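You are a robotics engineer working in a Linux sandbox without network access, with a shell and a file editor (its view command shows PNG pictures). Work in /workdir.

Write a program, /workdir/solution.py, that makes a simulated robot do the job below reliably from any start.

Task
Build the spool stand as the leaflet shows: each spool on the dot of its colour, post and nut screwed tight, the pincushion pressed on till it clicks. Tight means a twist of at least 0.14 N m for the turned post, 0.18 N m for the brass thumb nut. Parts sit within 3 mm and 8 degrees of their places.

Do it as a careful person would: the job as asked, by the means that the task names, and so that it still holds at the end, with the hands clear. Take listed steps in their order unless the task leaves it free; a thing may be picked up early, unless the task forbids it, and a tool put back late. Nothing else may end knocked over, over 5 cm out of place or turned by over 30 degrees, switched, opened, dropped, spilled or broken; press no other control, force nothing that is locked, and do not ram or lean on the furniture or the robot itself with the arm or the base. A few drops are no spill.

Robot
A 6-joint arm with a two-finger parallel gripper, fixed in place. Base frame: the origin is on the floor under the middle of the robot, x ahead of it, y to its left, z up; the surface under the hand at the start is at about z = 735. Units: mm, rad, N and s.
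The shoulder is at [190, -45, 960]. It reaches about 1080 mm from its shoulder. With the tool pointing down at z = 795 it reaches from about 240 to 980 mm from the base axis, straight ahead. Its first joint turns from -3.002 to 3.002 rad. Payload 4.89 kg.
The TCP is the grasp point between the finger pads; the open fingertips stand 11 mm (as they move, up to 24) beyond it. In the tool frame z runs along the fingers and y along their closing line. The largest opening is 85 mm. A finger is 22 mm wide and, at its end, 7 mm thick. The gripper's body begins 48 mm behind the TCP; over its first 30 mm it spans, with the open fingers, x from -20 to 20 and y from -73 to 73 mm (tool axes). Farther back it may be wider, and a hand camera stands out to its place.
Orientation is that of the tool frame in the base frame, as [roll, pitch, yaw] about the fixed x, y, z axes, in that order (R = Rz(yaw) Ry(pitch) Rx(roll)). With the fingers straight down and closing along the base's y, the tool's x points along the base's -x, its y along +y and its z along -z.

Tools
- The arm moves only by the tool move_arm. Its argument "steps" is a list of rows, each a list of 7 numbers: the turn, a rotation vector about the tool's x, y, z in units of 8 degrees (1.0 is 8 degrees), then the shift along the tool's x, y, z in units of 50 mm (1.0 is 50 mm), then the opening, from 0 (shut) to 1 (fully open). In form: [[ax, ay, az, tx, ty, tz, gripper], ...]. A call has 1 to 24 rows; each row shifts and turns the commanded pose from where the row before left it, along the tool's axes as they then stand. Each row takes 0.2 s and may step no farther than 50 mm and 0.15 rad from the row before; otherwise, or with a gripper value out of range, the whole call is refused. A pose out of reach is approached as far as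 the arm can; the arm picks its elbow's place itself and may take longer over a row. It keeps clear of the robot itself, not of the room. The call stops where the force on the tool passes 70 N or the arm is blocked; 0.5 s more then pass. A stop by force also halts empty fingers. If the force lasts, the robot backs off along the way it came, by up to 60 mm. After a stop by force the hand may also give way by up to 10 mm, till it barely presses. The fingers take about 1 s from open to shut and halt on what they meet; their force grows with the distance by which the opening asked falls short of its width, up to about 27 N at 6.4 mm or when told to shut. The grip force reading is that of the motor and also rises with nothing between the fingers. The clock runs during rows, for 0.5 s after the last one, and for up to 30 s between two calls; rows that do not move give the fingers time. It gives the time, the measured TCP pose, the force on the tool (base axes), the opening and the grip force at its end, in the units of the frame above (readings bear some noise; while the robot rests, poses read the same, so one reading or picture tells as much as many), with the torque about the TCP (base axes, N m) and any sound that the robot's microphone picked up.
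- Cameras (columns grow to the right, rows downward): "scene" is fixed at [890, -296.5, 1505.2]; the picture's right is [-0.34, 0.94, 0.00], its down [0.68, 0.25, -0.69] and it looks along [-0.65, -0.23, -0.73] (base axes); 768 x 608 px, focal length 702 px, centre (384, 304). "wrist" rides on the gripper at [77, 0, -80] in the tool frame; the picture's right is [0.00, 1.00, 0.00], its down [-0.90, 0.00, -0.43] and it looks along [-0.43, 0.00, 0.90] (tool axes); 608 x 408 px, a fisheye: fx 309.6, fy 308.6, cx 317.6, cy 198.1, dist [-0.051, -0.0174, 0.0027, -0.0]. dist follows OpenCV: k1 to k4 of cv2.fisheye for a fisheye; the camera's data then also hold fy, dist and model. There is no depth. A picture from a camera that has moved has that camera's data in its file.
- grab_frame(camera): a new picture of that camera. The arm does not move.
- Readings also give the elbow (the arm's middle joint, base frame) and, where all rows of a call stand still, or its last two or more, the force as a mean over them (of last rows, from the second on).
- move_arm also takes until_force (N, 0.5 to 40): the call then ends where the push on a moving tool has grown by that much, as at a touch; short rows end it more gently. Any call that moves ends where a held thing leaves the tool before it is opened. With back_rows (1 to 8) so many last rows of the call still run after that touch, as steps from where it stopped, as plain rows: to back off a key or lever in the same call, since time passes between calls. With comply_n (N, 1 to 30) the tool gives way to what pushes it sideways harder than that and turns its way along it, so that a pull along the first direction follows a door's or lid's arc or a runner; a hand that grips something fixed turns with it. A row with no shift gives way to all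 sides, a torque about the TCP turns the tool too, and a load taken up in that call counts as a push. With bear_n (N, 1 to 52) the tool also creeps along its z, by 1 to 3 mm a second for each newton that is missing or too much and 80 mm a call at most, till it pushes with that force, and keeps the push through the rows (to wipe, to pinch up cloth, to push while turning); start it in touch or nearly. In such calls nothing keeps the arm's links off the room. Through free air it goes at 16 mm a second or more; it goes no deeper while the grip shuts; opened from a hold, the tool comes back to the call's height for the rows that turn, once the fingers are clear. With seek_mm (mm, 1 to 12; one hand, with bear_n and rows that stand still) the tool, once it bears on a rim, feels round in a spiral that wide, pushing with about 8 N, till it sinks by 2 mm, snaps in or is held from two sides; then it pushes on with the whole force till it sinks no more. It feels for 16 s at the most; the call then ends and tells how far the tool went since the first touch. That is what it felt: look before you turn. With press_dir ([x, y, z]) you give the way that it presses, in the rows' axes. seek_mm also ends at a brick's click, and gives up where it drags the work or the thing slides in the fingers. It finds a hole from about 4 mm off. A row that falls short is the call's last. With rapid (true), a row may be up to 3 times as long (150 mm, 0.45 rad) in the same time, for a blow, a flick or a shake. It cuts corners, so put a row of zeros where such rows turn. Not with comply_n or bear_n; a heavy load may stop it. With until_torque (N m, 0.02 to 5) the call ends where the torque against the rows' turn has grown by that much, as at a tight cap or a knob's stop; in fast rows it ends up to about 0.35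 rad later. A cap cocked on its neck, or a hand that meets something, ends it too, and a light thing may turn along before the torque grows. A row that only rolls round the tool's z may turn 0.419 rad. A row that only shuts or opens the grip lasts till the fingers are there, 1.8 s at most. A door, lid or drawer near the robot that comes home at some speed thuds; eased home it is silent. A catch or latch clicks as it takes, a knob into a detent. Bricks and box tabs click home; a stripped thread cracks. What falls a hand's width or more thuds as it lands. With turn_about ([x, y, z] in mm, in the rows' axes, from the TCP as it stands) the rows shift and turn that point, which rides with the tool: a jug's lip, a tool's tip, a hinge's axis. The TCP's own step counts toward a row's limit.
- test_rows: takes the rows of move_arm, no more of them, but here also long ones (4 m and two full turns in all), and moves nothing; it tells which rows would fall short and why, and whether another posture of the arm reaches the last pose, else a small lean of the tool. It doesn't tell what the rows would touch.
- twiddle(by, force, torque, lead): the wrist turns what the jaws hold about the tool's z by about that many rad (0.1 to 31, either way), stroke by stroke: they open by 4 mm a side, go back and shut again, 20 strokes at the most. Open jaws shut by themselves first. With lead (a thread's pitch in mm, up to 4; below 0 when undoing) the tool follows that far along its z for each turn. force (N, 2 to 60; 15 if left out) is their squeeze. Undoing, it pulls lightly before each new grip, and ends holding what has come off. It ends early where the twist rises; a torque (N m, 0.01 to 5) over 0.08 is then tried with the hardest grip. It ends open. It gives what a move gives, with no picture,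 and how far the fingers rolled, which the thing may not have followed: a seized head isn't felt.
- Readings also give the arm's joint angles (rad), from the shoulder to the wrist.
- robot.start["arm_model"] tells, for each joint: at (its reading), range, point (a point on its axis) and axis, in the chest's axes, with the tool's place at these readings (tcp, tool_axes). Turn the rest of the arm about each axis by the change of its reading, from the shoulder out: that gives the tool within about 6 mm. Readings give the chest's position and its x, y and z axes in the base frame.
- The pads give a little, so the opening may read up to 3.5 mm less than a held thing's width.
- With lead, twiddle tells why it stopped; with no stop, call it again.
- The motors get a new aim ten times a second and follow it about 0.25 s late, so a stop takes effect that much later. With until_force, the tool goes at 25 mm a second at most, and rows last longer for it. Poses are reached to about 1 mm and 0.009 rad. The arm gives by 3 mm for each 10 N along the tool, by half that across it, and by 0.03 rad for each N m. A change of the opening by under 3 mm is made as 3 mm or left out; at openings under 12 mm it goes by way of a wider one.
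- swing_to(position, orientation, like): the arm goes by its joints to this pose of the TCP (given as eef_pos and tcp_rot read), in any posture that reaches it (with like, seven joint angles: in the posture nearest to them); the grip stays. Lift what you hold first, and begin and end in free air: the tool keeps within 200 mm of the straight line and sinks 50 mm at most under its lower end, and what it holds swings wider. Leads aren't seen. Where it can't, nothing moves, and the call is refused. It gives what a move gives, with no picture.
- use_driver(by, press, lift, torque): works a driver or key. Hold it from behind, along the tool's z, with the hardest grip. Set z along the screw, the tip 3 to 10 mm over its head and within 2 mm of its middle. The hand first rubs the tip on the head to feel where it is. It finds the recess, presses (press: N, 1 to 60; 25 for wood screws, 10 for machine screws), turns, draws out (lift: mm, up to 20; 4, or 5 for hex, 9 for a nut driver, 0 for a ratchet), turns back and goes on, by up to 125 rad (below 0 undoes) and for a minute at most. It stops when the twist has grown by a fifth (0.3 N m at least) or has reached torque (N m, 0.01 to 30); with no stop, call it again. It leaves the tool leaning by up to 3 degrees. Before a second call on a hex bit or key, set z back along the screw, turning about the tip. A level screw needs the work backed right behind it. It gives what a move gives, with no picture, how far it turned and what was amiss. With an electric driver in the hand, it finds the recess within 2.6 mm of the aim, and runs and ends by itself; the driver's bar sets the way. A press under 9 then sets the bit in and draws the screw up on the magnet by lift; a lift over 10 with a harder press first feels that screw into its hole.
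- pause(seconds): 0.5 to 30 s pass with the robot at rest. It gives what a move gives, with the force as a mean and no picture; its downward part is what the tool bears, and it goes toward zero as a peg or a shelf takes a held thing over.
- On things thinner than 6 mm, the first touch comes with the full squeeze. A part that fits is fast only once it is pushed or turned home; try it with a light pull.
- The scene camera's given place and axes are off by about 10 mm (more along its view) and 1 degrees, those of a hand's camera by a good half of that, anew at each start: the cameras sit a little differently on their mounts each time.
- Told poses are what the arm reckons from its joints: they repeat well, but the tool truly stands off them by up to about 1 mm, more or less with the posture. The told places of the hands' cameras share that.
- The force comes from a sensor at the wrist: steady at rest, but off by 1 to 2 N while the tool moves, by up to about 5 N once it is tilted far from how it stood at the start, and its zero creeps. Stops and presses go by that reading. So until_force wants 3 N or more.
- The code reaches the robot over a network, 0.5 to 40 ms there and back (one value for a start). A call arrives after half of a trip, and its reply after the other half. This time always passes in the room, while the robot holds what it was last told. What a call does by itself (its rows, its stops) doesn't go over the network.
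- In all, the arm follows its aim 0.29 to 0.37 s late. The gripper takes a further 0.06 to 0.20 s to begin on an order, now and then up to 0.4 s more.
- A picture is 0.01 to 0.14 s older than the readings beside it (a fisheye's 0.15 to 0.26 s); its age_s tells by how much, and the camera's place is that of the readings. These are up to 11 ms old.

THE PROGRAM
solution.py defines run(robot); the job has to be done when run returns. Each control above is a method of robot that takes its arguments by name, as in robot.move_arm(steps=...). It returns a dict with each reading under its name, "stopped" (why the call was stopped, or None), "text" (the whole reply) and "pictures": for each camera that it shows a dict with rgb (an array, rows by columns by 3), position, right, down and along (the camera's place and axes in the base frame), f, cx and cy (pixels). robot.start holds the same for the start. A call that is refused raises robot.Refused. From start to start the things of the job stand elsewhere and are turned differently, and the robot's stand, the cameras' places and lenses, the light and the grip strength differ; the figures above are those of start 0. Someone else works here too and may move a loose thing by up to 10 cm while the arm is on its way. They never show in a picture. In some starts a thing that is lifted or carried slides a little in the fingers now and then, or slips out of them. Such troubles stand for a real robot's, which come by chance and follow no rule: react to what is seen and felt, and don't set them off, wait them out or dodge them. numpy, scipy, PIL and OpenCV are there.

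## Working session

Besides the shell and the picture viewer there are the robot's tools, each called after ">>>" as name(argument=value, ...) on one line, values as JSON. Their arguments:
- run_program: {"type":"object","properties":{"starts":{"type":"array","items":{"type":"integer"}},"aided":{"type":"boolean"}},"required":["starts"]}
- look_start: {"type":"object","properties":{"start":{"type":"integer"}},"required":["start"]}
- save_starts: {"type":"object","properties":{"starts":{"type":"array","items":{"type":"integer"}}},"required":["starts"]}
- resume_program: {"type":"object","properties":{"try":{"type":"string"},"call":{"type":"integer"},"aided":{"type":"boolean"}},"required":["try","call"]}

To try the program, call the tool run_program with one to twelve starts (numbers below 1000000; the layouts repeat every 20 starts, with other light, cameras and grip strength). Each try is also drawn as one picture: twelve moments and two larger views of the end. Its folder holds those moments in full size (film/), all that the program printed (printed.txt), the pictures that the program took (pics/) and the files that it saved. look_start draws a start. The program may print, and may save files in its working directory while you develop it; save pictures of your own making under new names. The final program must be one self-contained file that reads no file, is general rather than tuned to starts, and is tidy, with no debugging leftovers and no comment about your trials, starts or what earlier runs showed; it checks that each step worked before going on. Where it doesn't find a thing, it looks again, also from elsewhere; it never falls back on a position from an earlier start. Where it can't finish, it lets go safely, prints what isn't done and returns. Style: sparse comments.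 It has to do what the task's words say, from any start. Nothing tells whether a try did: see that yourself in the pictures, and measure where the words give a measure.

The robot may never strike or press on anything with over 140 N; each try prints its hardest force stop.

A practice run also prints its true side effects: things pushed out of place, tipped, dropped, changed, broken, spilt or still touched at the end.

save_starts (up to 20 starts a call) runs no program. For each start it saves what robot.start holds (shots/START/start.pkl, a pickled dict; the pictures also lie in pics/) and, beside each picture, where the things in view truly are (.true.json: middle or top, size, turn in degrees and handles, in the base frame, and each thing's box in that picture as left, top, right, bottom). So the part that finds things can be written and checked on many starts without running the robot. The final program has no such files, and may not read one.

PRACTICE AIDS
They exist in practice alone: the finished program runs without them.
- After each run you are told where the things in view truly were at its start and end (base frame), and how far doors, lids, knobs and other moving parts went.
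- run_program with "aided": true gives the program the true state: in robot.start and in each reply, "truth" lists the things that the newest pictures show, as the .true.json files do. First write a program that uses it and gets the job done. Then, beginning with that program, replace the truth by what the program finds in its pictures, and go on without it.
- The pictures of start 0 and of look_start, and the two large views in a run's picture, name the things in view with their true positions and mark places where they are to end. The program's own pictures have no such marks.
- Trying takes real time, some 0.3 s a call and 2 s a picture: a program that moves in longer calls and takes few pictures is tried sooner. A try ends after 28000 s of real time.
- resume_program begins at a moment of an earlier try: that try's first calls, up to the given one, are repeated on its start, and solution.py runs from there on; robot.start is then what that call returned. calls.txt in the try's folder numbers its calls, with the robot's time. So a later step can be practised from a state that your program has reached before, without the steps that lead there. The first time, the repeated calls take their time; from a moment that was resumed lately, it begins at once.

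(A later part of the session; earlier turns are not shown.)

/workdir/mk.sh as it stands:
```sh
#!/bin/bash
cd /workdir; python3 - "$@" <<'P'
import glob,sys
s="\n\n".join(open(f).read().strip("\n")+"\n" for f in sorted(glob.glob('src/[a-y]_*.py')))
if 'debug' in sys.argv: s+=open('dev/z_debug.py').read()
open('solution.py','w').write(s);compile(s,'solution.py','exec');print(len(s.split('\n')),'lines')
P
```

```bash
cd /workdir && cat src/i_room.py
```

```text
# ---------------------------------------------------------------- planning

YAWS = np.arange(-17, 9) * PI / 12
TABLE_SPAN, SURE = 440.0, 0.33
# Where a standing part is gripped: at which height, and how far the fingertips reach past it.
GRIPS = {POST: (75, 12), NUT: (24, 12), TIER: (17, 6.5), BOBBIN: (7, 5), THIMBLE: (14, 8),
         CUSHION: (10, 7.5), **dict.fromkeys(SPOOLS, (28, 11.5))}
LYING_GRIPS = {POST: 55, NUT: 23, BOBBIN: 6, THIMBLE: 11, **dict.fromkeys(SPOOLS, 22)}
REVERSIBLE = {BOBBIN, *SPOOLS}


def grip_width(shape):
    return 2 * float(shape.girth(GRIPS[shape][0]))


def upright_tilt(held):
    """The hand's tilt at which the held part stands upright."""
    return np.arctan2(held.axis[0], -held.axis[2])


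def pose_holding(held, base, yaw, tilt):
    return pose_of(base - hand_axes(yaw, tilt) @ held.base, yaw, tilt)


def kept_above(pose, level, *openings):
    """The pose, raised if the fingers would touch a surface at this level."""
    fingers = np.concatenate([cloud for opening in openings for cloud in finger_points(opening, 50)])
    return raised(pose, max(level + 2 - pose[2] - (fingers @ hand_axes(*pose[3:])[2]).min(), 0))


class Room:
    """What stands on the table, and which hand poses keep clear of it."""

    def __init__(self, arm, stand, views):
        self.arm, self.stand = arm, stand
        self.level = stand.centre[2] - FOOT_TOP
        self.loose, self.sure, self.refuted = [], set(), []
        self.take_stock(views, stand.centre, TABLE_SPAN)
        self.ground = Ground(views, stand.centre, self.level, self.bodies())

    def bodies(self, without=None):
        return self.stand.bodies() + [body for body in self.loose if body is not without]

    def obstacles(self, without=None):
        pins = [Body(cylinder(TIER_RING + 2, 25), body.base) for body in self.loose
                if body.shape is TIER and body is not without]
        return self.bodies(without) + self.stand.bare_pins() + pins

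    def missing(self, shape):
        return (sum(slot.shape is shape and not slot.filled for slot in self.stand.slots)
                - sum(body.shape is shape for body in self.loose))

    def plausible(self, score, body):
        refuted = any(other.shape is body.shape and norm(other.middle - body.middle) < 5
                      for other in self.refuted)
        return (score > (SURE if refuted else 0.17)
                and all(other.distance(body.middle) > 5 for other in self.bodies()))

    def note(self, body, sure=True):
        self.loose.append(body)
        if sure:
            self.sure.add(body)

    def take_stock(self, views, centre, span, level=None):
        """Brings the list of loose parts up to date with the pictures."""
        for body in list(self.loose):
            seen = best_views(views, body.middle, 4)
            if (len(seen) > 1 and norm((body.middle - centre)[:2]) < span
                    and locate(body, seen, 4, others=self.bodies(body))[0] < 0.08):
                self.loose.remove(body)
        for shape in sorted(GRIPS, key=lambda shape: -shape.size):
            fits = []
            for lying in (True, False) if shape in (POST, NUT) else (False, True):
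                sure = sum(fit[0] > SURE and self.plausible(*fit) for fit in fits)
                if sure < self.missing(shape) and (shape in LYING_GRIPS or not lying):
                    fits += search(shape, lying, views, level or self.level, centre, span,
                                   self.bodies())
            for score, body in sorted(fits, key=lambda fit: -fit[0]):
                if self.missing(shape) > 0 and self.plausible(score, body):
                    self.note(body, score > SURE)

    def gaps(self, pose, opening, obstacles, held=None):
        """How far the arm stays from the table, the things that belong there, and each obstacle."""
        balls = hand_balls(round(opening))
        if held:
            balls = np.r_[balls, held.balls()]
        points, radii = pose[:3] + balls[:, :3] @ hand_axes(*pose[3:]).T, balls[:, 3]
        joints = self.arm.posture(pose)
        if joints is not None:
            pivots = self.arm.chain(joints)[2]
            links = np.linspace(pivots[2:-1], pivots[3:], 6).reshape(-1, 3)
            points, radii = np.r_[points, links], np.r_[radii, np.full(len(links), 58)]
        gaps = [(points[:, 2] - radii).min() - self.level,
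                (self.ground.distance(points) - radii).min()]
        for body in obstacles:
            near = norm(points - body.middle) - radii < body.shape.size + 30
            if near.any():
                gaps.append((body.distance(points[near]) - radii[near]).min())
        return np.array(gaps)

    def crowding(self, pose, opening, obstacles, rise=50):
        """A cost for coming straight down to this pose: 0 with room all round."""
        above = raised(pose, rise)
        strain = max(self.arm.strain(pose), self.arm.strain(above))
        if strain == np.inf:
            return strain
        gaps = np.r_[self.gaps(pose, opening, obstacles), self.gaps(above, opening, obstacles)[2:]]
        return (strain + (np.maximum(10 - gaps[1:], 0) ** 2).sum()
                + 100 * np.clip(1.5 - gaps, 0, None).sum())

    def level_under(self, body):
        return body.middle[2] - body.shape.radius if body.lying else body.base[2]

    def grasps(self, body):
        """Ways to take the part: (penalty, (yaw, tilt, roll), height of the grip, bite)."""
        shape = body.shape
        if not body.lying:
            return [(100 * abs(tilt), (yaw, tilt, 0), *GRIPS[shape])
                    for yaw in YAWS for tilt in (0, 0.3, -0.3)]
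        height, toward = LYING_GRIPS[shape], np.arctan2(body.axis[1], body.axis[0])
        ends = (0, 1) if shape in REVERSIBLE else (0,)
        # Taken at a slant, a lying part can be stood up; taken otherwise it is only moved.
        slant = PI / 4 if shape in (POST, NUT) else 1.0
        heights = (height, 35, 72, 20) if shape is POST else (height,)
        leans = (0, 0), (0.4, 0), (-0.4, 0), (0.8, 0), (0, 0.33), (0, -0.33)
        return ([(0, (toward + k * PI, slant, 0), height, 6.5) for k in range(-3, 3) if k % 2 in ends]
                + [(150 + 50 * abs(tilt) + 150 * abs(roll) + 2 * abs(h - height),
                    (toward + k * PI, tilt, roll), h, 8)
                   for k in range(-2, 3) for tilt, roll in leans for h in heights])

    def best_grasp(self, body):
        """The cheapest way to take the part: (cost, pose, opening)."""
        obstacles, width = self.obstacles(body), grip_width(body.shape)
        best = (np.inf, None, None)
        for penalty, angles, height, bite in sorted(self.grasps(body)):
            place = body.at(height) - hand_axes(*angles)[:, 2] * (fingertip(width) - bite)
            for spare in (16, 9):
                cost = penalty + 2 * abs(angles[0] - self.arm.pose[3]) + 6 * (16 - spare)
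                if cost < best[0]:
                    pose = kept_above(pose_of(place, *angles), self.level_under(body),
                                      width, width + spare)
                    cost += self.crowding(pose, width + spare, obstacles)
                if cost < best[0]:
                    best = (cost, pose, width + spare)
        return best

    def best_placing(self, slot, held, yaws):
        """The yaw for putting the part on: clear of the rest, with the camera on the outside."""
        obstacles, inward = self.obstacles(), self.stand.direction(slot) + PI

        def cost(yaw):
            pose = pose_holding(held, self.stand.point(slot, slot.rest), yaw, upright_tilt(held))
            view = 30 * (1 - np.cos(yaw - inward)) if slot.ring else 3 * abs(yaw + 1.2)
            return view + self.crowding(pose, grip_width(slot.shape) + 10, obstacles, 70)

        return min((cost(yaw), yaw) for yaw in yaws)

    def free_place(self, held, tilt):
        """A pose for putting the held part down on bare table, where it is easy to take again."""
        shape, obstacles = held.shape, self.obstacles()
        spots = self.stand.centre - FOOT_TOP * UP + lattice(FLAT, 320, 20)
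        space = np.min([self.ground.room(spots) - 25]
                       + [body.distance(spots + 10 * UP) for body in obstacles], 0)
        worth = np.minimum(space, shape.size + 45) - 0.04 * norm(spots - self.arm.place)
        best = (np.inf, None)
        for _ in range(6):
            spot, lack = spots[worth.argmax()], -3 * worth.max()
            worth[norm(spots - spot) < 50] = -np.inf
            for yaw in YAWS[::2]:
                axis = hand_axes(yaw, tilt) @ held.axis
                body = resting(shape, spot, self.level,
                               np.arctan2(axis[1], axis[0]) if abs(axis[2]) < 0.5 else None)
                pose = kept_above(pose_holding(held, body.base, yaw, tilt), self.level,
                                  self.arm.width)
                cost = (lack + 3 * abs(yaw - self.arm.pose[3])
                        + self.crowding(pose, self.arm.width + 14, obstacles))
                if cost < best[0] and body.lying:
                    cost += self.best_grasp(body)[0]
                if cost < best[0]:
                    best = (cost, pose, body)
        if best[1] is None:
            raise Trouble("there is no free place on the table")
        return best[1:]

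    def route(self, goal, opening, held):
        """Poses from above the hand to above the goal, high enough to pass over everything."""
        start, obstacles = self.arm.pose, self.obstacles()
        change = goal - start
        count = int(max(norm(change[:2]) / 30, norm(change[3:]) / 0.125)) + 2
        strain = min(max(self.arm.strain(start), self.arm.strain(goal)), 200) + 10
        path = np.linspace(start, goal, count)
        for pose in path:
            pose[:] = self.arm.nearest(pose, strain)
            while (self.gaps(pose, opening, obstacles, held).min() < 20
                   and pose[2] < self.level + 360):
                pose[:] = self.arm.nearest(raised(pose, 10), strain)
        steps = np.abs(np.arange(count)[:, None] - np.arange(count))
        heights = (path[:, 2] - 25 * np.maximum(steps - 1, 0)).max(1)
        path[:, 2] = np.minimum(np.maximum.accumulate(heights),
                                np.maximum.accumulate(heights[::-1])[::-1])
        return [self.arm.nearest(pose, strain) for pose in path]
```

```bash
cd /workdir && cat src/j_job.py
```

```text
# ---------------------------------------------------------------- the job

SURVEY = [(-260, 120), (-260, -100), (0, -100), (240, -100), (240, 120), (0, 120)]
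CALIBRATION = [(-1.57, 0.6), (-3.6, 0), (-2.1, -0.35), (-0.5, 0), (1.1, 0.1)]
PECKS = 1.2 * np.array([(0, 0), (-1, 0), (1, 0), (0, 1), (0, -1), (-2, 0), (2, 0),
                        (-1, 1), (1, 1), (-1, -1), (1, -1)])
TWISTS = {POST: (0.28, 0.17), NUT: (0.31, 0.22)}  # N m: aimed for, and the least accepted
HOVER, PITCH = 55.0, 1.25


class Job:
    def __init__(self, robot):
        self.robot, self.arm = robot, Arm(robot)
        self.mount, self.tint = np.zeros(6), None
        self.stand = self.room = self.held = self.last_seen = self.unreached = None
        place, axes = View(robot.start["pictures"]["wrist"]).told
        self.camera = (place - self.arm.place) @ self.arm.axes, self.arm.axes.T @ axes

    # Moving

    def move(self, *goals, **options):
        """Returns whether a touch ended the move, if it was to feel for one."""
        stop = self.arm.move(*goals, **options)
        self.check_hold(stop)
        if stop == "out of reach":
            self.unreached = np.array(goals[-1])
            raise OutOfReach("the arm did not reach")
        if stop and "until_force" not in options:
            raise Trouble(f"the arm stopped: {stop}")
        return bool(stop)

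    def check_hold(self, stop=None):
        if self.held and ("left the tool" in (stop or "")
                          or self.arm.width < grip_width(self.held.shape) - 7):
            name, self.held, self.last_seen = self.held.shape.name, None, self.arm.place
            raise Trouble(f"the {name} slipped out")

    def travel(self, goal):
        try:
            self.fly(goal)
        except OutOfReach:
            for pose in self.arm.pose, goal:
                self.fly(pose_of([*EASY, NOMINAL_TABLE + 280], np.clip(pose[3], -3.9, 1.6), pose[4]))
            self.fly(goal)

    def fly(self, goal):
        if self.room is None:
            return self.move(goal)
        opening = self.arm.width if self.held else max(self.arm.width, self.arm.opening)
        path = self.room.route(goal, opening, self.held)
        for leg in path[:1], path[1:], [goal]:
            if np.abs(np.array(leg) - self.arm.pose).max() > 1e-6:
                self.move(*leg)

    def rise(self, height):
        self.move(raised(self.arm.pose, height), step=20)

    def release(self):
        self.held = None
        self.arm.grip(self.arm.width + 11)

    # Looking

    def look(self):
        self.arm.wait()
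        self.check_hold()
        view = View(self.robot.grab_frame(camera="wrist")["pictures"]["wrist"], self.mount)
        axes = view.told[1] @ self.camera[1].T
        self.arm.sync((view.told[0] - axes @ self.camera[0], axes))
        view.mask_hand((self.arm.place, axes), self.arm.width, 12 if self.tint is None else 3)
        if self.tint is not None:
            view.balance(self.tint)
        return view

    def look_from(self, place, yaw, tilt):
        """A picture with the camera at this place, or as near to it as the arm reaches."""
        place = place - hand_axes(yaw, tilt) @ self.camera[0]
        self.travel(self.arm.nearest(pose_of(place, yaw, tilt)))
        return self.look()

    def look_at(self, point, distance, yaw, tilt):
        place = point - distance * hand_axes(yaw, tilt) @ [-0.35, 0, 0.937]
        return self.look_from(place, yaw, tilt)

    def survey(self, centre, yaw=-PI / 2):
        self.arm.opening = 0
        return [self.look_from(np.array([centre[0] + x, centre[1] + y, NOMINAL_TABLE + 395]), yaw, 0.25)
                for x, y in SURVEY]

    def begin(self):
        """Finds the foot, calibrates the hand's camera on it, and takes stock of the table."""
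        views = [View(picture) for picture in self.robot.start["pictures"].values()]
        centre, span = self.arm.place, 700
        for attempt in range(4):
            self.move(pose_of([*self.arm.place[:2], NOMINAL_TABLE + 325], self.arm.pose[3]))
            score, *foot = max(spot_foot(view, centre, span) for view in views)
            if score > 0.6:
                centre = np.array(foot[:2])
            else:
                centre = centre + 0.5 * (self.robot.start["pictures"]["scene"]["position"][:2] - centre[:2])
            views, span = self.survey(centre), 440
            score, *foot = max(spot_foot(view, centre, 120) for view in best_views(
                views, np.r_[centre, NOMINAL_TABLE], 3))
            if score < 0.7:
                continue
            foot = np.insert(foot, 2, NOMINAL_TABLE + FOOT_TOP)
            self.arm.opening = 85
            close = [self.look_at(foot[:3], 200, *angles) for angles in CALIBRATION]
            foot, mount, quality = calibrate(views + close, foot)
            if quality > 0.5:
                break
        else:
            raise Trouble("the foot was not found")
        self.mount, self.tint, views = mount, table_tint(close, foot), views + close
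        for view in views:
            view.remount(mount)
            view.mask_hand(view.hand, view.opening, 3)
            view.balance(self.tint)
        self.stand = Stand(foot)
        self.room = Room(self.arm, self.stand, views)

    def look_for(self, shape):
        """Searches where the part was last seen, then the whole table, then on the stand."""
        room, centre = self.room, self.stand.centre
        if self.last_seen is not None:
            spot, self.last_seen = np.r_[self.last_seen[:2], room.level], None
            self.travel(raised(self.arm.pose, 30))
            self.arm.opening = 0
            views = [self.look_at(spot, 270, yaw, 0) for yaw in (-2.7, -1.2, 0.3)]
            room.take_stock(views, spot, 150)
        for yaw in -PI / 2, -3.3, 0.2:
            if self.known(shape):
                return
            views = self.survey(centre, yaw)
            room.take_stock(views, centre, TABLE_SPAN)
            if not any(body in room.sure for body in self.known(shape)):
                views += [self.look_at(centre, 260, about, 0.35) for about in (-3.6, -2.1, -0.6, 1)]
                room.take_stock(views, centre, 130)
                room.take_stock(views, centre, FOOT_RADIUS, centre[2])
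                if self.stand.tier.filled:
                    room.take_stock(views, centre, TIER.radius, centre[2] + TIER_SEAT + 7.5)
        if not self.known(shape):
            raise Lost(f"the {shape.name} was not found")

    def known(self, shape):
        return [body for body in self.room.loose if body.shape is shape]

    def confirm(self, body):
        """Measures a loose part anew from close by."""
        view, others = self.look(), self.room.bodies(body)
        trials = [body, body.moved(axes=turn(PI * UP))][:1 + body.lying]
        score, seen = max((locate(trial, [view], 14, FLAT, UP, 0.3 * body.lying, others)
                           for trial in trials), key=lambda fit: fit[0])
        self.room.loose.remove(body)
        if score < (0.16 if body in self.room.sure else 0.27):
            self.room.refuted.append(body)
            self.last_seen = body.middle
            raise Trouble(f"the {body.shape.name} is not where it was")
        self.room.note(seen)
        return seen

    def track(self, view):
        """Follows the held part if it has slid in the fingers. Returns it as it is in the room."""
        body, views = self.held.carried(*view.hand), [view.unmasked()]
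        (x, y, z), others = view.hand[1].T, self.stand.bodies() + self.stand.bare_pins()
        free = locate(body, views, 9, np.array([x, z]), y, 0.25, others)
        slid = locate(body, views, 9, z[None], others=others)
        score, fit = free if free[0] > max(1.8 * slid[0], 0.33) else slid
        if score > 0.15 and norm(fit.base - body.base) > 1.0:
            body, self.held = fit, fit.within(*view.hand)
        return body

    def sight(self):
        """Measures the held part and the stand anew."""
        view = self.look()
        others = [self.track(view)] if self.held else []
        if not self.stand.sight(view, others):
            self.find_stand()
            raise Trouble("the stand is not where it was")
        return view

    def find_stand(self):
        stand = self.stand
        views = [self.look_at(stand.centre, 300, yaw, 0.25) for yaw in (-2.4, -0.6)]
        if stand.tier.filled:
            score, tier = locate(stand.body(stand.tier), views, 110)
            if score > 0.2:
                stand.centre[:2] = tier.base[:2]
                stand.sight_pins(views[-1], FIFTH / 2)
        else:
            score, x, y, red = max(spot_foot(view, stand.centre, 190) for view in views)
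            if score > 0.6:
                stand.centre[:2], stand.red = (x, y), red
        for view in views * 2:
            stand.sight(view, [self.held.carried(*view.hand)] if self.held else [])

    # Handling

    def take(self, shape):
        if not self.known(shape):
            self.look_for(shape)
        body = min(self.known(shape), key=lambda b: (b not in self.room.sure, b.lying))
        for measured in range(4):
            _, pose, opening = self.room.best_grasp(body)
            if pose is None:
                raise Lost(f"the {shape.name} is out of reach")
            off = raised(pose, HOVER) - self.arm.pose
            if measured and norm(off[:3]) < 15 and norm(off[3:]) < 0.2 or measured == 3:
                break
            self.arm.opening = opening
            self.travel(raised(pose, HOVER))
            body = self.confirm(body)
        self.arm.opening = opening
        self.move(raised(pose, HOVER - 3))
        if self.move(pose, step=5, until_force=5):
            self.rise(HOVER)
            raise Trouble(f"the hand met something on its way to the {shape.name}")
        self.room.loose.remove(body)
        self.last_seen = body.middle
        if abs(self.arm.grip(0) - grip_width(shape)) > 4.5:
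            self.arm.grip(opening)
            self.rise(HOVER)
            raise Trouble(f"the {shape.name} was not caught")
        view = self.look()
        side = self.arm.axes[:, 1] * [1, 1, 0]
        body = body.moved(side * ((self.arm.place - body.middle) @ self.arm.axes[:, 1]))
        body = locate(body, [view.unmasked()], 3, FLAT, UP, 0.1 * body.lying)[1]
        if shape in REVERSIBLE and body.axis @ self.arm.axes[:, 2] > 0:
            body = Body(shape, body.at(shape.height), -body.axis)
        self.held = body.within(*view.hand)

    def set_down(self):
        """Puts the held part on bare table: standing if the grip allows it, else lying."""
        tilt = upright_tilt(self.held)
        if abs(tilt) > 0.65:
            tilt = wrap(tilt + PI / 2, PI)
        pose, body = self.room.free_place(self.held, tilt)
        self.travel(raised(pose, 20))
        self.move(pose, step=2, until_force=4)
        self.release()
        self.room.note(body)
        self.rise(HOVER)

    def fetch(self, shape):
        """Gets the part into a grip in which it can be held upright."""
        for _ in range(4):
            if not self.held:
                self.take(shape)
            if abs(upright_tilt(self.held)) < (0.95 if shape in TWISTS else 0.45):
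                return
            self.set_down()
        raise Trouble(f"the {shape.name} could not be stood up")

    def depth(self, slot):
        """How far the held part's underside is below the tip of its pin."""
        base = self.held.carried(self.arm.place, self.arm.axes).base
        return self.stand.point(slot, slot.tip)[2] - base[2]

    def lower(self, slot, bottom):
        """Goes down till the part stops sinking, giving way where it rubs on the pin."""
        for _ in range(5):
            before = self.depth(slot)
            if not self.move(bottom, step=1, until_force=4) or self.depth(slot) < max(before + 1, 2):
                return
            bottom[:2] = self.arm.pose[:2]

    def engaged(self, slot):
        self.track(self.look())
        return self.depth(slot) > 0.55 * (slot.tip - slot.rest)

    def insert(self, slot):
        """Lowers the held part over its pin, and lets go only once it has sunk onto it."""
        cost, yaw = self.room.best_placing(slot, self.held, YAWS)
        if cost == np.inf:
            raise Trouble("the stand is out of reach with this grip")

        def pose(height, aside=(0, 0)):
            base = self.stand.point(slot, height) + turn(yaw * UP) @ [*aside, 0]
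            return pose_holding(self.held, base, yaw, upright_tilt(self.held))

        # The tier would hide the stand, so it is held to one side for the first look.
        self.travel(pose(slot.tip + 22, (85 * (slot.shape is TIER), 0)))
        self.sight()
        self.move(pose(slot.tip + 22))
        for aside in PECKS:
            self.move(pose(slot.tip + 6, aside), step=5, until_force=5)
            self.sight()
            self.move(pose(slot.tip + 4, aside), step=2)
            bottom = kept_above(pose(slot.rest - 1.5, aside),
                                self.stand.point(slot, slot.rest)[2] - 1.5, self.arm.width)
            self.lower(slot, bottom)
            if self.engaged(slot):
                return
            if slot.shape is CUSHION:
                self.check_hold(self.arm.feel_round())
                if self.engaged(slot):
                    return
        raise Trouble(f"the {slot.shape.name} did not go onto its pin")

    def seen_at(self, slot, view):
        body = self.stand.body(slot)
        others = [b for b in self.stand.bodies() if norm(b.base - body.base) > 1e-6]
        score, seen = locate(body, [view], 4, others=others)
        return score > 0.15 and norm(seen.base - body.base) < 2.2

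    def check(self, slot):
        """Whether the part sits where it should; if in doubt, also as seen from other sides."""
        if self.seen_at(slot, self.sight()):
            return True
        inward = self.stand.direction(slot) + PI
        for yaw in wrap(inward + np.array([0.5, -0.5]) + 1.2) - 1.2:
            self.look_at(self.stand.body(slot).middle, 170, np.clip(yaw, -3.9, 1.5), 0.3)
            if self.seen_at(slot, self.sight()):
                return True
        return False

    def put_on(self, slot):
        self.insert(slot)
        if slot.shape is CUSHION:
            slot.done = self.press()
        self.release()
        slot.height = slot.seat if slot.done else slot.rest
        self.rise(35)

    def grip_from_above(self, slot, yaw):
        """Brings the open fingers down around a part at the stand's middle."""
        (height, bite), width = GRIPS[slot.shape], grip_width(slot.shape)

        def pose():
            return pose_of(self.stand.point(slot, slot.height + height - bite + fingertip(width)), yaw)

        self.arm.opening = width + 14
        self.travel(raised(pose(), 40))
        self.sight()
        self.move(raised(pose(), 35))
        if self.move(pose(), step=5, until_force=5):
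            self.rise(40)
            raise Trouble(f"the hand met the {slot.shape.name}")

    def screw(self, slot):
        middle_yaw = self.arm.reading["joint angles"][0]
        if slot.height > slot.seat:
            self.grip_from_above(slot, middle_yaw)
            for _ in range(6):
                self.arm.reading = self.robot.twiddle(by=31, force=15, torque=0.08, lead=PITCH)
                if self.arm.reading["stopped"]:
                    break
            self.arm.sync()
            slot.height = slot.seat
            self.rise(40)
        self.grip_from_above(slot, middle_yaw)
        twist = self.tighten(*TWISTS[slot.shape])
        self.rise(40)
        if twist < TWISTS[slot.shape][1]:
            slot.height = slot.seat + 0.5
            raise Trouble(f"the {slot.shape.name} is not tight")

    def twist(self):
        twists = []
        for _ in range(3):
            self.arm.wait()
            twists.append(self.arm.reading["torque"][2])
        return np.mean(twists)

    def tighten(self, aim, least):
        """Turns the part in small steps till it resists enough. Returns the greatest twist."""
        opening, zero, twists = self.arm.opening, self.twist(), [0.0]
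        self.arm.grip(0)
        for _ in range(24):
            self.move(self.arm.pose - [0, 0, 0, 0.035, 0, 0])
            twists.append(self.twist() - zero)
            slipping = len(twists) > 12 and least < max(twists) < max(twists[:-10]) + 0.01
            if twists[-1] > aim or slipping:
                break
        self.arm.grip(opening)
        return max(twists)

    def turn_tier(self):
        """Turns the tier on the post till one of its pins points to the red dot."""
        for _ in range(3):
            self.stand.sight_pins(self.sight(), FIFTH / 2)
            self.stand.twist = wrap(self.stand.twist, FIFTH)
            if abs(self.stand.twist - 0.02) < 0.04:
                return
            self.grip_from_above(self.stand.tier, np.clip(self.arm.pose[3], -2.8, 0.5))
            opening = self.arm.opening
            self.arm.grip(0)
            self.move(self.arm.pose + [0, 0, 0, 0.02 - self.stand.twist, 0, 0])
            self.arm.grip(opening)
            self.rise(40)
        raise Trouble("the upper tier did not turn")

    def press(self):
        """Presses straight down in small steps. Returns whether a click was heard."""
        start, zero = self.arm.reading["eef_pos"][2], self.arm.reading["force"][2]
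        clicked, force = False, 0
        while not clicked and force < 54 and self.arm.reading["eef_pos"][2] > start - 6:
            self.move(raised(self.arm.pose, -1.5))
            clicked = any(sound in self.arm.reading["text"] for sound in ("snap", "click"))
            force = self.arm.reading["force"][2] - zero
        self.move(pose_of(self.arm.reading["eef_pos"], *self.arm.pose[3:]))
        return clicked

    def press_with_fingertips(self, slot):
        top = pose_of(self.stand.point(slot, slot.rest + slot.shape.height + fingertip(0)), -1.2)
        self.arm.opening = 0
        self.travel(raised(top, 15))
        self.move(raised(top, -6), step=1, until_force=4)
        clicked = self.press()
        self.rise(35)
        if not clicked:
            raise Trouble("the pincushion did not click")
        slot.height = slot.seat

    def fill(self, slot):
        if not slot.filled:
            self.fetch(slot.shape)
            self.put_on(slot)
        if not self.check(slot):
            self.last_seen, slot.height, slot.done = self.stand.point(slot, 0), None, False
            raise Trouble(f"the {slot.shape.name} is not on its pin")
        if slot.shape in TWISTS:
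            self.screw(slot)
            if not self.check(slot):
                slot.height = slot.rest
                raise Trouble(f"the {slot.shape.name} is not screwed down")
        if slot.shape is TIER:
            self.turn_tier()
        if slot.shape is NUT:
            self.stand.sight_pins(self.sight(), 0.4)
        if slot.shape is CUSHION and not slot.done:
            self.press_with_fingertips(slot)
        slot.done = True

    def build(self):
        self.begin()
        for slot in self.stand.slots:
            for attempt in range(1, 11):
                try:
                    if self.held and attempt % 3 == 0:
                        self.set_down()
                    self.fill(slot)
                    break
                except Trouble as trouble:
                    print(f"{slot.shape.name}: {trouble}")
                    if isinstance(trouble, OutOfReach):
                        self.arm.barred.append(self.unreached)
            else:
                raise Lost(f"the {slot.shape.name} could not be put in place")

    def withdraw(self):
        """Puts down what the hand still holds and lifts the hand clear."""
        for _ in range(3):
            try:
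                if self.held:
                    self.set_down()
                self.travel(pose_of([*self.arm.place[:2], NOMINAL_TABLE + 320], self.arm.pose[3]))
                return
            except Trouble as trouble:
                print(trouble)


def run(robot):
    job = Job(robot)
    try:
        job.build()
    except (Trouble, Lost, robot.Refused) as trouble:
        print(f"Stopping: {trouble}")
    job.withdraw()
    left = [slot.shape.name for slot in job.stand.slots if not slot.done] if job.stand else ["all"]
    print("Not done: " + ", ".join(left) if left else "The spool stand is built.")
```

```bash
cd /workdir && ./mk.sh debug && cat dev/z_debug.py dev/sum.sh dev/lg.py dev/z_resume.py; ls runs
```

```text
1707 lines


# ---- DEBUG
import pickle,time,traceback
np.set_printoptions(precision=1,suppress=True,linewidth=200)
LOG=[];JOB=[None]
def _t(): return f"[{JOB[0].arm.reading['time_s']:.0f}s p{len(LOG)}]"
def _wrap(cls,name,after):
    f=getattr(cls,name)
    def g(self,*a,**k):
        pre=copy.deepcopy((getattr(self,'centre',None),getattr(self,'red',None),getattr(self,'twist',None))) if cls is Stand else getattr(self,'held',None)
        r=f(self,*a,**k);after(self,pre,r,*a,**k);return r
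    setattr(cls,name,g)
def _b(b): return None if b is None else (b.shape.name,b.base.copy(),b.axis.copy())
def _look(j,pre,v):
    LOG.append(dict(pic={k:x for k,x in PIC[0].items()},hand=v.hand,w=v.opening,mount=j.mount,tint=j.tint,held=_b(j.held),truth=TRUTH[0],
      stand=j.stand and (j.stand.centre.copy(),j.stand.red,j.stand.twist,[s.height for s in j.stand.slots]),loose=j.room and [_b(b) for b in j.room.loose],t=j.arm.reading['time_s']))
_wrap(Job,'look',_look)
PIC=[None];TRUTH=[None];SC=[]
_locate=locate
def locate(*a,**k):
    r=_locate(*a,**k);SC.append(r);del SC[:-4];return r
def _true(b):
    c=[(norm(np.array(t['centre'])-b.middle),t) for t in TRUTH[0] or [] if b.shape.name.split()[-1] in t['name'] and 'leaflet' not in t['name']]
    if not c: return ''
    t=min(c,key=lambda x:x[0])[1];return f" err{b.middle-t['centre']} tilt{t['tilt']}"
_wrap(Job,'confirm',lambda j,p,r,b:print(_t(),' confirm',b.shape.name,'%.2f'%max(s[0] for s in SC[-1-b.lying:]),r.middle,'d',r.middle-b.middle,_true(r)))
_wrap(Job,'take',lambda j,p,r,s:print(_t(),'TAKE',s.name,'w',j.arm.width,'%.2f'%SC[-1][0],'held',j.held.base,'tilt %.2f'%upright_tilt(j.held),'pose',j.arm.pose[3:]))
def _tr(j,pre,r,v):
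    b=pre.carried(*v.hand);f,s=SC[-2:];d=lambda q:(q.middle-b.middle)@v.hand[1]
    print(_t(),'  track free %.2f'%f[0],d(f[1]),'%.0fdeg'%np.degrees(norm(f[1].axis-b.axis)),'slid %.2f'%s[0],'%.1f'%d(s[1])[2],'CHANGED' if j.held is not pre else '',_true(r))
_wrap(Job,'track',_tr)
_wrap(Stand,'sight',lambda s,p,r,*a:print(_t(),'  stand',r,'%.2f'%getattr(s,'match',0),s.centre,'d',s.centre-p[0],'red %.1f tw %.1f'%(np.degrees(s.red),np.degrees(s.twist))))
_wrap(Job,'engaged',lambda j,p,r,s:print(_t(),' depth %.1f of %.1f'%(j.depth(s),s.tip-s.rest),'F',j.arm.reading['force'],'off',(j.held.carried(j.arm.place,j.arm.axes).base-j.stand.point(s,s.rest))@turn(j.arm.pose[3]*UP)))
_wrap(Job,'seen_at',lambda j,p,r,s,v:print(_t(),' seen',r,'%.2f'%SC[-1][0],SC[-1][1].base-j.stand.body(s).base,_true(j.stand.body(s))))
_wrap(Job,'twist',lambda j,p,r:print('%.2f'%r,end=' '))
_wrap(Job,'tighten',lambda j,p,r,*a:print(_t(),'TIGHT %.2f'%r))
_wrap(Job,'press',lambda j,p,r,*a:print(_t(),'PRESS',r,PF[0]))
_wrap(Job,'set_down',lambda j,p,r,*a:print(_t(),'SET DOWN',j.room.loose[-1].middle,j.room.loose[-1].axis))
_wrap(Room,'take_stock',lambda r,p,_,*a:print(_t(),'STOCK',' '.join(f"{b.shape.name[:3]}{'' if b in r.sure else '?'}{'_' if b.lying else ''}({b.middle[0]:.0f},{b.middle[1]:.0f})" for b in r.loose)))
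PF=[0]
class Spy:
    def __init__(s,r): s.r=r;s.start=r.start;s.Refused=r.Refused
    def __getattr__(s,n):
        def f(**k):
            o=getattr(s.r,n)(**k)
            if n=='grab_frame': PIC[0]=o['pictures']['wrist'];TRUTH[0]=o.get('truth')
            else:
                h=[l for l in o['text'].split('\n') if 'heard' in l]
                if h: print(_t(),'   ',h,o['force']);PF[0]=o['force']
                if n=='twiddle': print(_t(),'twiddle',o['fingers rolled'],o['stopped'],o['eef_pos'])
                elif o['stopped'] and 'by as much as was ask' not in o['stopped']: print(_t(),'   stop:',o['stopped'],o['eef_pos'])
                if 'out of reach' in o['text']: print(_t(),'REACH',o['text'][:400].replace('\n',' | '),o['joint angles'],JOB[0].arm.pose)
            return o
        return f
_init=Job.__init__
def _i(s,r): JOB[0]=s;_init(s,r)
Job.__init__=_i
_run=run
def run(robot):
    t0=time.process_time()
    try: _run(Spy(robot))
    except Exception: print(traceback.format_exc())
    finally:
        print('cpu %.0f'%(time.process_time()-t0));print(' '*1500);pickle.dump(LOG,open('log.pkl','wb'))
#!/bin/bash
# short summary of a debug run
for d in "$@"; do for f in /workdir/runs/$d*/printed.txt; do echo "== $f"
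grep -v -E "track|stand True" $f | python3 -c "
import sys,re
for l in sys.stdin:
    l=l.rstrip()
    if not l.strip(): continue
    m=re.search(r'depth (-?[\d.]+) of ([\d.]+)',l)
    if m and float(m[1])>.8*float(m[2]) and float(m[1])<float(m[2])+2 and float(m[2])>4: continue
    if 'seen True' in l and float(l.split('seen True')[1].split()[0])>.25: continue
    if ' confirm ' in l:
        sc=float(re.search(r' (\d\.\d\d) \[',l)[1]);d=[abs(float(x)) for x in re.search(r' d \[(.*?)\]',l)[1].split()]
        if sc>.35 and max(d)<4: continue
    if 'TAKE' in l and re.search(r'tilt -?0.0\d',l) and float(re.search(r' (\d\.\d\d) held',l)[1])>.3: continue
    if 'twiddle' in l and 'None' in l: continue
    print(l[:270 if 'STOCK' in l else 170])
"; grep CHANGED $f | cut -c1-150; done; done
from data import *
SH={s.name:s for s in GRIPS}
def B(t): return t and Body(SH[t[0]],t[1],t[2])
def getlog(run):
    return pickle.load(open(glob.glob(f'/workdir/runs/{run}*/log.pkl')[0],'rb'))
def view(L,i):
    e=L[i];k=L[-1];v=View(e['pic'],k['mount']);v.pic=e['pic'];v.mask_hand(e['hand'],e['w'],3);v.balance(k['tint']);return v
def stand(L,i):
    c,r,t,h=L[i]['stand'];s=Stand(np.r_[c,r]);s.twist=t
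    for sl,x in zip(s.slots,h): sl.height=x
    return s
def over(L,i,bs,c=None,size=260,k=2.5,bare=False):
    v=view(L,i);c=v.pixel(bs[0].middle if c is None else c).astype(int);o=c-size//2
    im=cv2.resize(cv2.getRectSubPix(v.pic['rgb'][:,:,::-1].copy(),(size,size),(float(o[0]+size/2-.5),float(o[1]+size/2-.5))),None,fx=k,fy=k,interpolation=cv2.INTER_CUBIC)
    for n,b in enumerate([] if bare else bs):
        P,_=b.outline(v.place,3)
        for q in bs:
            if q is not b: P=P[~q.hides(P,v.place)]
        for p in (v.pixel(P)-o+.5)*k-.5: cv2.circle(im,(int(round(p[0])),int(round(p[1]))),1,(0,255,0) if n==0 else (255,255,0),-1)
    cv2.putText(im,str(i+1),(4,20),0,.7,(255,255,255),2);return im
def show(L,ps,cols=3,**kw):
    ims=[]
    for p in ps:
        i=p-1;j=min(i+1,len(L)-1);h=B(L[i]['held'] or L[j]['held'])
        bs=([h.carried(*L[i]['hand'])] if h else [])+stand(L,j).bodies()[::-1]
        ims.append(over(L,i,bs,**kw))
    mont(ims,'/workdir/dev/a.png',cols)

def restore(robot,runname,p):
    import glob
    L=pickle.load(open(glob.glob(f'/workdir/runs/{runname}*/log.pkl')[0],'rb'));e=L[p]
    st=pickle.load(open(f"/workdir/shots/{int(glob.glob(f'/workdir/runs/{runname}*')[0].split('start')[-1])%20}/start.pkl",'rb'))
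    now=dict(robot.start);robot.start=st;j=Job(robot);robot.start=now
    SH={s.name:s for s in GRIPS};B=lambda t:t and Body(SH[t[0]],t[1],t[2])
    j.camera=((View(e['pic']).told[0]-e['hand'][0])@e['hand'][1],e['hand'][1].T@View(e['pic']).told[1])
    j.mount,j.tint,j.held=e['mount'],e['tint'],B(e['held'])
    c,r,t,h=e['stand'];j.stand=Stand(np.r_[c,r]);j.stand.twist=t
    for sl,x in zip(j.stand.slots,h): sl.height=x;sl.done=x==sl.seat
    V=[]
    for q in L[:11]:
        v=View(q['pic'],j.mount);v.mask_hand(q['hand'],q['w'],3);v.balance(j.tint);V.append(v)
    room=j.room=Room.__new__(Room);room.arm,room.stand=j.arm,j.stand;c0=L[11]['stand'][0];room.level=c0[2]-FOOT_TOP
    room.loose=[B(b) for b in L[11]['loose']];room.refuted=[]
    room.ground=Ground(V,c0,room.level,room.loose+Stand(np.r_[c0,0]).bodies());room.loose=[B(b) for b in e['loose']];room.sure=set(room.loose)
    j.arm.wait();j.arm.sync();j.arm.opening=0 if j.held else j.arm.width
    return j
002_start1
003_start0
004_start0
005_start1
006_start1
007_start1
008_start1
009_start1
010_start1
011_start1
012_start1
013_start1
014_start1
015_start1
016_start1
017_start0
017_start7
018_start1
018_start10
018_start2
018_start3
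018_start4
018_start5
018_start6
018_start8
018_start9
019_start11
019_start12
019_start13
019_start14
019_start15
019_start16
019_start17
019_start18
019_start19
020_start4
021_start4
022_start4
023_start0
023_start1
023_start9
024_start0
025_start0
025_start13
026_start0
026_start13
026_start9
027_start9
```

>>> run_program(starts=[9,13,3,7], aided=true)

```text
start 9: the program ran to its end; ended at 1083 s after 645 calls; force stops 0; side effects: none; picture: runs/028_start9/film.png
truly, at the start (base frame, mm): red wooden spool middle [565.0, -468.0, 755.0], turned 30.0 degrees; orange wooden spool middle [429.0, -472.0, 755.0], turned -91.0 degrees; yellow wooden spool middle [503.0, -746.0, 755.0], turned -27.0 degrees; green wooden spool middle [706.0, -566.0, 755.0], turned -79.0 degrees; blue wooden spool middle [689.0, -507.0, 755.0], turned -132.0 degrees; purple wooden spool middle [745.0, -668.0, 755.0], turned 164.0 degrees; upper tier middle [315.0, -590.0, 747.0], turned -180.0 degrees; wound steel bobbin middle [358.0, -427.0, 741.0], turned -34.0 degrees; wound steel bobbin middle [617.0, -678.0, 741.0], turned -76.0 degrees; wound steel bobbin middle [609.0, -401.0, 741.0], turned -122.0 degrees; wound steel bobbin middle [684.0, -723.0, 741.0], turned -104.0 degrees; china thimble middle [481.0, -472.0, 747.0], turned -176.0 degrees; turned post middle [195.0, -727.0, 750.0], turned 161.0 degrees; brass thumb nut middle [351.0, -495.0, 749.0], turned -174.0 degrees; pincushion top middle [173.0, -445.0, 754.0], turned 55.0 degrees; grooved post middle [135.0, -570.0, 806.0], turned 180.0 degrees
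truly, at the end (base frame, mm): red wooden spool middle [500.0, -531.0, 779.0], turned 16.0 degrees; orange wooden spool middle [452.0, -558.0, 779.0], turned -16.0 degrees; yellow wooden spool middle [452.0, -612.0, 779.0], turned 33.0 degrees; green wooden spool middle [499.0, -640.0, 779.0], turned -19.0 degrees; blue wooden spool middle [546.0, -614.0, 779.0], turned -73.0 degrees; purple wooden spool middle [548.0, -559.0, 779.0], turned -16.0 degrees; upper tier middle [500.0, -586.0, 857.0], turned 108.0 degrees; wound steel bobbin middle [296.0, -408.0, 741.0], turned -33.0 degrees; wound steel bobbin middle [460.0, -573.0, 858.0], turned -1.0 degrees; wound steel bobbin middle [499.0, -544.0, 858.0], turned -123.0 degrees; wound steel bobbin middle [476.0, -620.0, 858.0], turned -30.0 degrees; china thimble middle [481.0, -472.0, 747.0], turned -176.0 degrees; turned post middle [500.0, -586.0, 820.0], turned 18.0 degrees; brass thumb nut middle [500.0, -586.0, 891.0], turned 74.0 degrees; pincushion top middle [173.0, -445.0, 754.0], turned 55.0 degrees; spool stand leaflet middle [430.0, -926.0, 868.0], turned -176.0 degrees
torque: [0.01, 0.12, -0.02] | gripper_width: 0.0 | grasp_force: 23.5 | joint angles: [-1.206, 1.134, 0.0, 0.028, 1.168, 1.576, -1.508] | elbow: [203.9, -357.0, 1139.9] | out of reach, approached as far as the arm can: row 1 (row 1: joint 3 at its end (1 is at the shoulder); short by 11.0 mm and 0.0 rad) [-1.206, 1.134, 0.0, 0.028, 1.168, 1.576, -1.508] [ 495.1 -778.1 1055.     0.3    0.     0. ]
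[1080s p111] REACH time_s: 1080.4 | eef_pos: [484.9, -742.9, 1054.5] | tcp_rot: [-3.14, 0.004, -2.842] | force: [1.2, -0.7, 0.1] | torque: [0.07, 0.18, -0.04] | gripper_width: 0.0 | grasp_force: 23.1 | joint angles: [-1.21, 1.138, 0.0, 0.019, 1.159, 1.567, -1.511] | elbow: [203.0, -358.1, 1139.1] | out of reach, approached as far as the arm can: row 1 (row 1: joint 3 at its end (1 is at the shoulder); short by 13.0 mm and 0.0 rad) | jo [-1.21, 1.138, 0.0, 0.019, 1.159, 1.567, -1.511] [ 495.1 -778.1 1055.     0.3    0.     0. ]
the arm did not reach
Not done: bobbin, thimble, pincushion
cpu 69

start 13: the program ran to its end; ended at 1108 s after 672 calls; force stops 0; side effects: none; picture: runs/028_start13/film.png
truly, at the start (base frame, mm): red wooden spool middle [594.0, -543.0, 755.0], turned 70.0 degrees; orange wooden spool middle [418.0, -693.0, 755.0], turned 47.0 degrees; yellow wooden spool middle [442.0, -426.0, 755.0], turned 10.0 degrees; green wooden spool middle [540.0, -484.0, 755.0], turned -39.0 degrees; blue wooden spool middle [651.0, -540.0, 755.0], turned 12.0 degrees; purple wooden spool middle [644.0, -684.0, 755.0], turned -147.0 degrees; upper tier middle [182.0, -559.0, 747.0], turned -81.0 degrees; wound steel bobbin middle [666.0, -459.0, 741.0], turned -150.0 degrees; wound steel bobbin middle [521.0, -713.0, 741.0], turned -176.0 degrees; wound steel bobbin middle [618.0, -610.0, 741.0], turned 138.0 degrees; wound steel bobbin middle [523.0, -619.0, 741.0], turned -125.0 degrees; china thimble middle [296.0, -655.0, 747.0], turned 134.0 degrees; turned post middle [147.0, -706.0, 750.0], turned -47.0 degrees; brass thumb nut middle [30.0, -460.0, 749.0], turned 163.0 degrees; pincushion top middle [217.0, -417.0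, 754.0], turned 107.0 degrees; stand foot middle [400.0, -535.0, 763.0], turned 180.0 degrees
truly, at the end (base frame, mm): red wooden spool middle [400.0, -480.0, 779.0], turned 23.0 degrees; orange wooden spool middle [352.0, -507.0, 779.0], turned 129.0 degrees; green wooden spool middle [399.0, -589.0, 779.0], turned 36.0 degrees; blue wooden spool middle [447.0, -562.0, 779.0], turned 21.0 degrees; purple wooden spool middle [448.0, -507.0, 779.0], turned -73.0 degrees; upper tier middle [400.0, -534.0, 857.0], turned -36.0 degrees; wound steel bobbin middle [425.0, -568.0, 858.0], turned -93.0 degrees; wound steel bobbin middle [360.0, -522.0, 858.0], turned -101.0 degrees; wound steel bobbin middle [375.0, -567.0, 858.0], turned -147.0 degrees; wound steel bobbin middle [400.0, -492.0, 858.0], turned -126.0 degrees; china thimble middle [438.0, -521.0, 864.0], turned -149.0 degrees; turned post middle [400.0, -535.0, 820.0], turned 19.0 degrees; brass thumb nut middle [400.0, -535.0, 891.0], turned 90.0 degrees; pincushion top middle [400.0, -535.0, 924.0], turned -163.0 degrees; stand foot middle [400.0, -535.0, 763.0], turned 180.0 degrees; spool stand leaflet middle [425.0, -866.0, 868.0], turned 176.0 degrees
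pincushion 0.57 [ 216.8 -418.6  754.2] d [-0.  -0.6  0. ]  err[-0.2 -1.6  0.2] tilt0
[1080s p115] TAKE pincushion w 47.9 0.58 held [-1.  -0.7 24.8] tilt 0.00 pose [-2.9  0.  -0. ]
[1086s p116]   track free 0.63 [-0.1  0.  -0. ] 1deg slid 0.63 -0.1   err[ 1.  -1.7 -0.9] tilt0
[1086s p116]   stand True 0.66 [ 400.6 -536.   757.2] d [ 0.9 -0.2  0.1] red 90.0 tw 0.9
[1089s p117]   track free 0.64 [-0.1  0.   0. ] 1deg slid 0.64 -0.1   err[ 0.7 -2.3 -0.8] tilt0
[1089s p117]   stand True 0.67 [ 400.6 -535.8  757.8] d [0.1 0.2 0.5] red 90.0 tw 0.9
[1096s p118]   track free 0.62 [-0.  -0.  -0.1] 1deg slid 0.61 -0.1   err[ 0.8 -2.4 -0.3] tilt0
[1096s p118]  depth 8.2 of 9.0 F [-0.2, 0.2, 1.0] off [0.6 0.1 0.8]
[1101s p118]     ['heard: snap'] [-2.5, 1.0, 17.9]
[1102s p118] PRESS True [-2.5, 1.0, 17.9]
[1106s p119]   stand True 0.64 [ 400.5 -536.3  757.3] d [-0.2 -0.5 -0.5] red 90.0 tw 0.9
[1106s p119]  seen True 0.68 [ 0.2 -0.3  0. ]  err[ 0.5 -1.3 -1.5] tilt0
The spool stand is built.
cpu 56

start 3: the program ran to its end; ended at 1131 s after 687 calls; force stops 0; side effects: none; picture: runs/028_start3/film.png
truly, at the start (base frame, mm): red wooden spool middle [454.0, -614.0, 755.0], turned -106.0 degrees; orange wooden spool middle [247.0, -319.0, 755.0], turned -1.0 degrees; yellow wooden spool middle [491.0, -483.0, 755.0], turned -117.0 degrees; green wooden spool middle [433.0, -396.0, 755.0], turned -106.0 degrees; blue wooden spool middle [430.0, -458.0, 755.0], turned 167.0 degrees; purple wooden spool middle [416.0, -557.0, 755.0], turned 2.0 degrees; upper tier middle [123.0, -520.0, 747.0], turned -105.0 degrees; wound steel bobbin middle [337.0, -339.0, 741.0], turned 85.0 degrees; wound steel bobbin middle [421.0, -343.0, 741.0], turned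 -53.0 degrees; wound steel bobbin middle [285.0, -360.0, 741.0], turned 175.0 degrees; wound steel bobbin middle [390.0, -300.0, 741.0], turned -55.0 degrees; china thimble middle [128.0, -404.0, 747.0], turned -177.0 degrees; turned post middle [230.0, -656.0, 750.0], turned 61.0 degrees; brass thumb nut middle [12.0, -315.0, 749.0], turned 125.0 degrees; pincushion top middle [91.0, -322.0, 754.0], turned 161.0 degrees; grooved post middle [-65.0, -620.0, 806.0], turned -90.0 degrees
truly, at the end (base frame, mm): red wooden spool middle [301.0, -430.0, 779.0], turned -123.0 degrees; orange wooden spool middle [253.0, -457.0, 779.0], turned 69.0 degrees; yellow wooden spool middle [252.0, -512.0, 779.0], turned -57.0 degrees; green wooden spool middle [300.0, -540.0, 779.0], turned -30.0 degrees; blue wooden spool middle [348.0, -513.0, 779.0], turned -163.0 degrees; purple wooden spool middle [349.0, -458.0, 779.0], turned 16.0 degrees; upper tier middle [301.0, -485.0, 857.0], turned -35.0 degrees; wound steel bobbin middle [300.0, -444.0, 858.0], turned 99.0 degrees; wound steel bobbin middle [277.0, -519.0, 858.0], turned 23.0 degrees; wound steel bobbin middle [261.0, -472.0, 858.0], turned -111.0 degrees; wound steel bobbin middle [325.0, -518.0, 858.0], turned 22.0 degrees; china thimble middle [340.0, -473.0, 864.0], turned -117.0 degrees; turned post middle [300.0, -485.0, 820.0], turned 14.0 degrees; brass thumb nut middle [300.0, -485.0, 891.0], turned 92.0 degrees; pincushion top middle [300.0, -485.0, 924.0], turned -79.0 degrees; stand foot middle [300.0, -485.0, 763.0], turned 179.0 degrees
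00.1 -484.6  757.7] d [ 0.1 -0.1  0.1] red 89.7 tw 1.1
[1108s p116]   track free 0.54 [ 1.1  0.  -1.4] 5deg slid 0.52 0.0   err[ 1.  -2.7 -0.6] tilt1
[1108s p116]  depth -0.5 of 9.0 F [-0.6, 0.1, 1.2] off [-0.  -0.   9.5]
[1108s p116]    stop: stopped in row 2: it sank and bears again, or is held from two sides; the commanded pose is now the measured one [299.7, -482.1, 930.9]
[1113s p117]   track free 0.53 [ 0.7  0.  -0.5] 2deg slid 0.48 -0.0   err[ 0.2 -3.8 -0.3] tilt0
[1113s p117]  depth 8.1 of 9.0 F [-0.8, -0.1, 0.3] off [ 4.3 -0.1  0.9]
[1119s p117]     ['heard: snap'] [-3.1, 6.0, 20.4]
[1120s p117] PRESS True [-3.1, 6.0, 20.4]
[1124s p118]   stand True 0.70 [ 300.1 -484.7  757.7] d [ 0.  -0.1  0. ] red 89.7 tw 1.1
[1124s p118]  seen False 0.63 [ 0.6 -2.4  0. ]  err[ 0.1  0.3 -1.2] tilt0
[1129s p120]   stand True 0.66 [ 300.  -484.7  757.7] d [-0.1  0.1 -0. ] red 89.7 tw 1.1
[1129s p120]  seen True 0.48 [-0.3 -0.1  0. ]  err[-0.   0.3 -1.2] tilt0
The spool stand is built.
cpu 56

start 7: the program ran to its end; ended at 1199 s after 731 calls; force stops 0; side effects: none; picture: runs/028_start7/film.png
truly, at the start (base frame, mm): red wooden spool middle [585.0, -410.0, 755.0], turned 167.0 degrees; orange wooden spool middle [529.0, -435.0, 755.0], turned -154.0 degrees; yellow wooden spool middle [636.0, -754.0, 755.0], turned -71.0 degrees; green wooden spool middle [579.0, -585.0, 755.0], turned 13.0 degrees; blue wooden spool middle [625.0, -340.0, 755.0], turned 137.0 degrees; purple wooden spool middle [347.0, -324.0, 755.0], turned 151.0 degrees; upper tier middle [156.0, -540.0, 747.0], turned -5.0 degrees; wound steel bobbin middle [443.0, -319.0, 741.0], turned -141.0 degrees; wound steel bobbin middle [514.0, -626.0, 741.0], turned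 70.0 degrees; wound steel bobbin middle [454.0, -377.0, 741.0], turned 32.0 degrees; wound steel bobbin middle [549.0, -496.0, 741.0], turned 149.0 degrees; china thimble middle [532.0, -376.0, 747.0], turned -10.0 degrees; turned post middle [161.0, -368.0, 750.0], turned 176.0 degrees; brass thumb nut middle [266.0, -349.0, 749.0], turned -162.0 degrees; pincushion top middle [167.0, -673.0, 754.0], turned -180.0 degrees; stand foot middle [400.0, -485.0, 763.0], turned 180.0 degrees
truly, at the end (base frame, mm): red wooden spool middle [402.0, -430.0, 779.0], turned 161.0 degrees; orange wooden spool middle [353.0, -457.0, 779.0], turned -79.0 degrees; green wooden spool middle [400.0, -540.0, 779.0], turned -131.0 degrees; blue wooden spool middle [449.0, -513.0, 779.0], turned 152.0 degrees; purple wooden spool middle [449.0, -457.0, 779.0], turned 166.0 degrees; upper tier middle [401.0, -484.0, 857.0], turned 108.0 degrees; wound steel bobbin middle [362.0, -471.0, 858.0], turned -66.0 degrees; wound steel bobbin middle [375.0, -518.0, 858.0], turned 145.0 degrees; wound steel bobbin middle [401.0, -443.0, 858.0], turned 31.0 degrees; wound steel bobbin middle [425.0, -517.0, 858.0], turned -137.0 degrees; china thimble middle [439.0, -472.0, 864.0], turned 36.0 degrees; turned post middle [400.0, -485.0, 820.0], turned 14.0 degrees; brass thumb nut middle [400.0, -485.0, 891.0], turned 89.0 degrees; pincushion top middle [400.0, -485.0, 924.0], turned -89.0 degrees; stand foot middle [400.0, -485.0, 763.0], turned 179.0 degrees; spool stand leaflet middle [317.0, -818.0, 868.0], turned -178.0 degrees
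[ 0.3 -0.1 -0.3] red 89.9 tw -0.2
[1178s p132]   track free 0.64 [-0.2  0.   0.1] 2deg slid 0.65 -0.0   err[-0.3 -0.3  0.5] tilt0
[1178s p132]   stand True 0.67 [ 399.9 -483.9  757.6] d [ 0.  -0.   0.4] red 89.9 tw -0.2
[1183s p133]   track free 0.64 [-0.1  0.  -0.1] 1deg slid 0.65 -0.1   err[-0.  -0.3 -0.1] tilt0
[1183s p133]  depth 1.9 of 9.0 F [0.4, -1.9, 1.2] off [0.5 0.  7.1]
[1183s p133]    stop: stopped in row 2: it sank and bears again, or is held from two sides; the commanded pose is now the measured one [400.3, -484.0, 929.4]
[1187s p134]   track free 0.63 [ 0.1  0.  -0.2] 2deg slid 0.64 -0.1   err[-0.8 -1.2 -0.2] tilt0
[1187s p134]  depth 7.9 of 9.0 F [-0.2, -0.3, 0.6] off [ 1.4 -0.   1.1]
[1192s p134]     ['heard: snap'] [-1.8, 3.6, 19.9]
[1194s p134] PRESS True [-1.8, 3.6, 19.9]
[1197s p135]   stand True 0.63 [ 399.8 -483.8  757.3] d [-0.   0.2 -0.2] red 89.9 tw -0.2
[1197s p135]  seen True 0.67 [ 0.1 -1.4  0. ]  err[-0.2  1.2 -1.5] tilt0
The spool stand is built.
cpu 69
```

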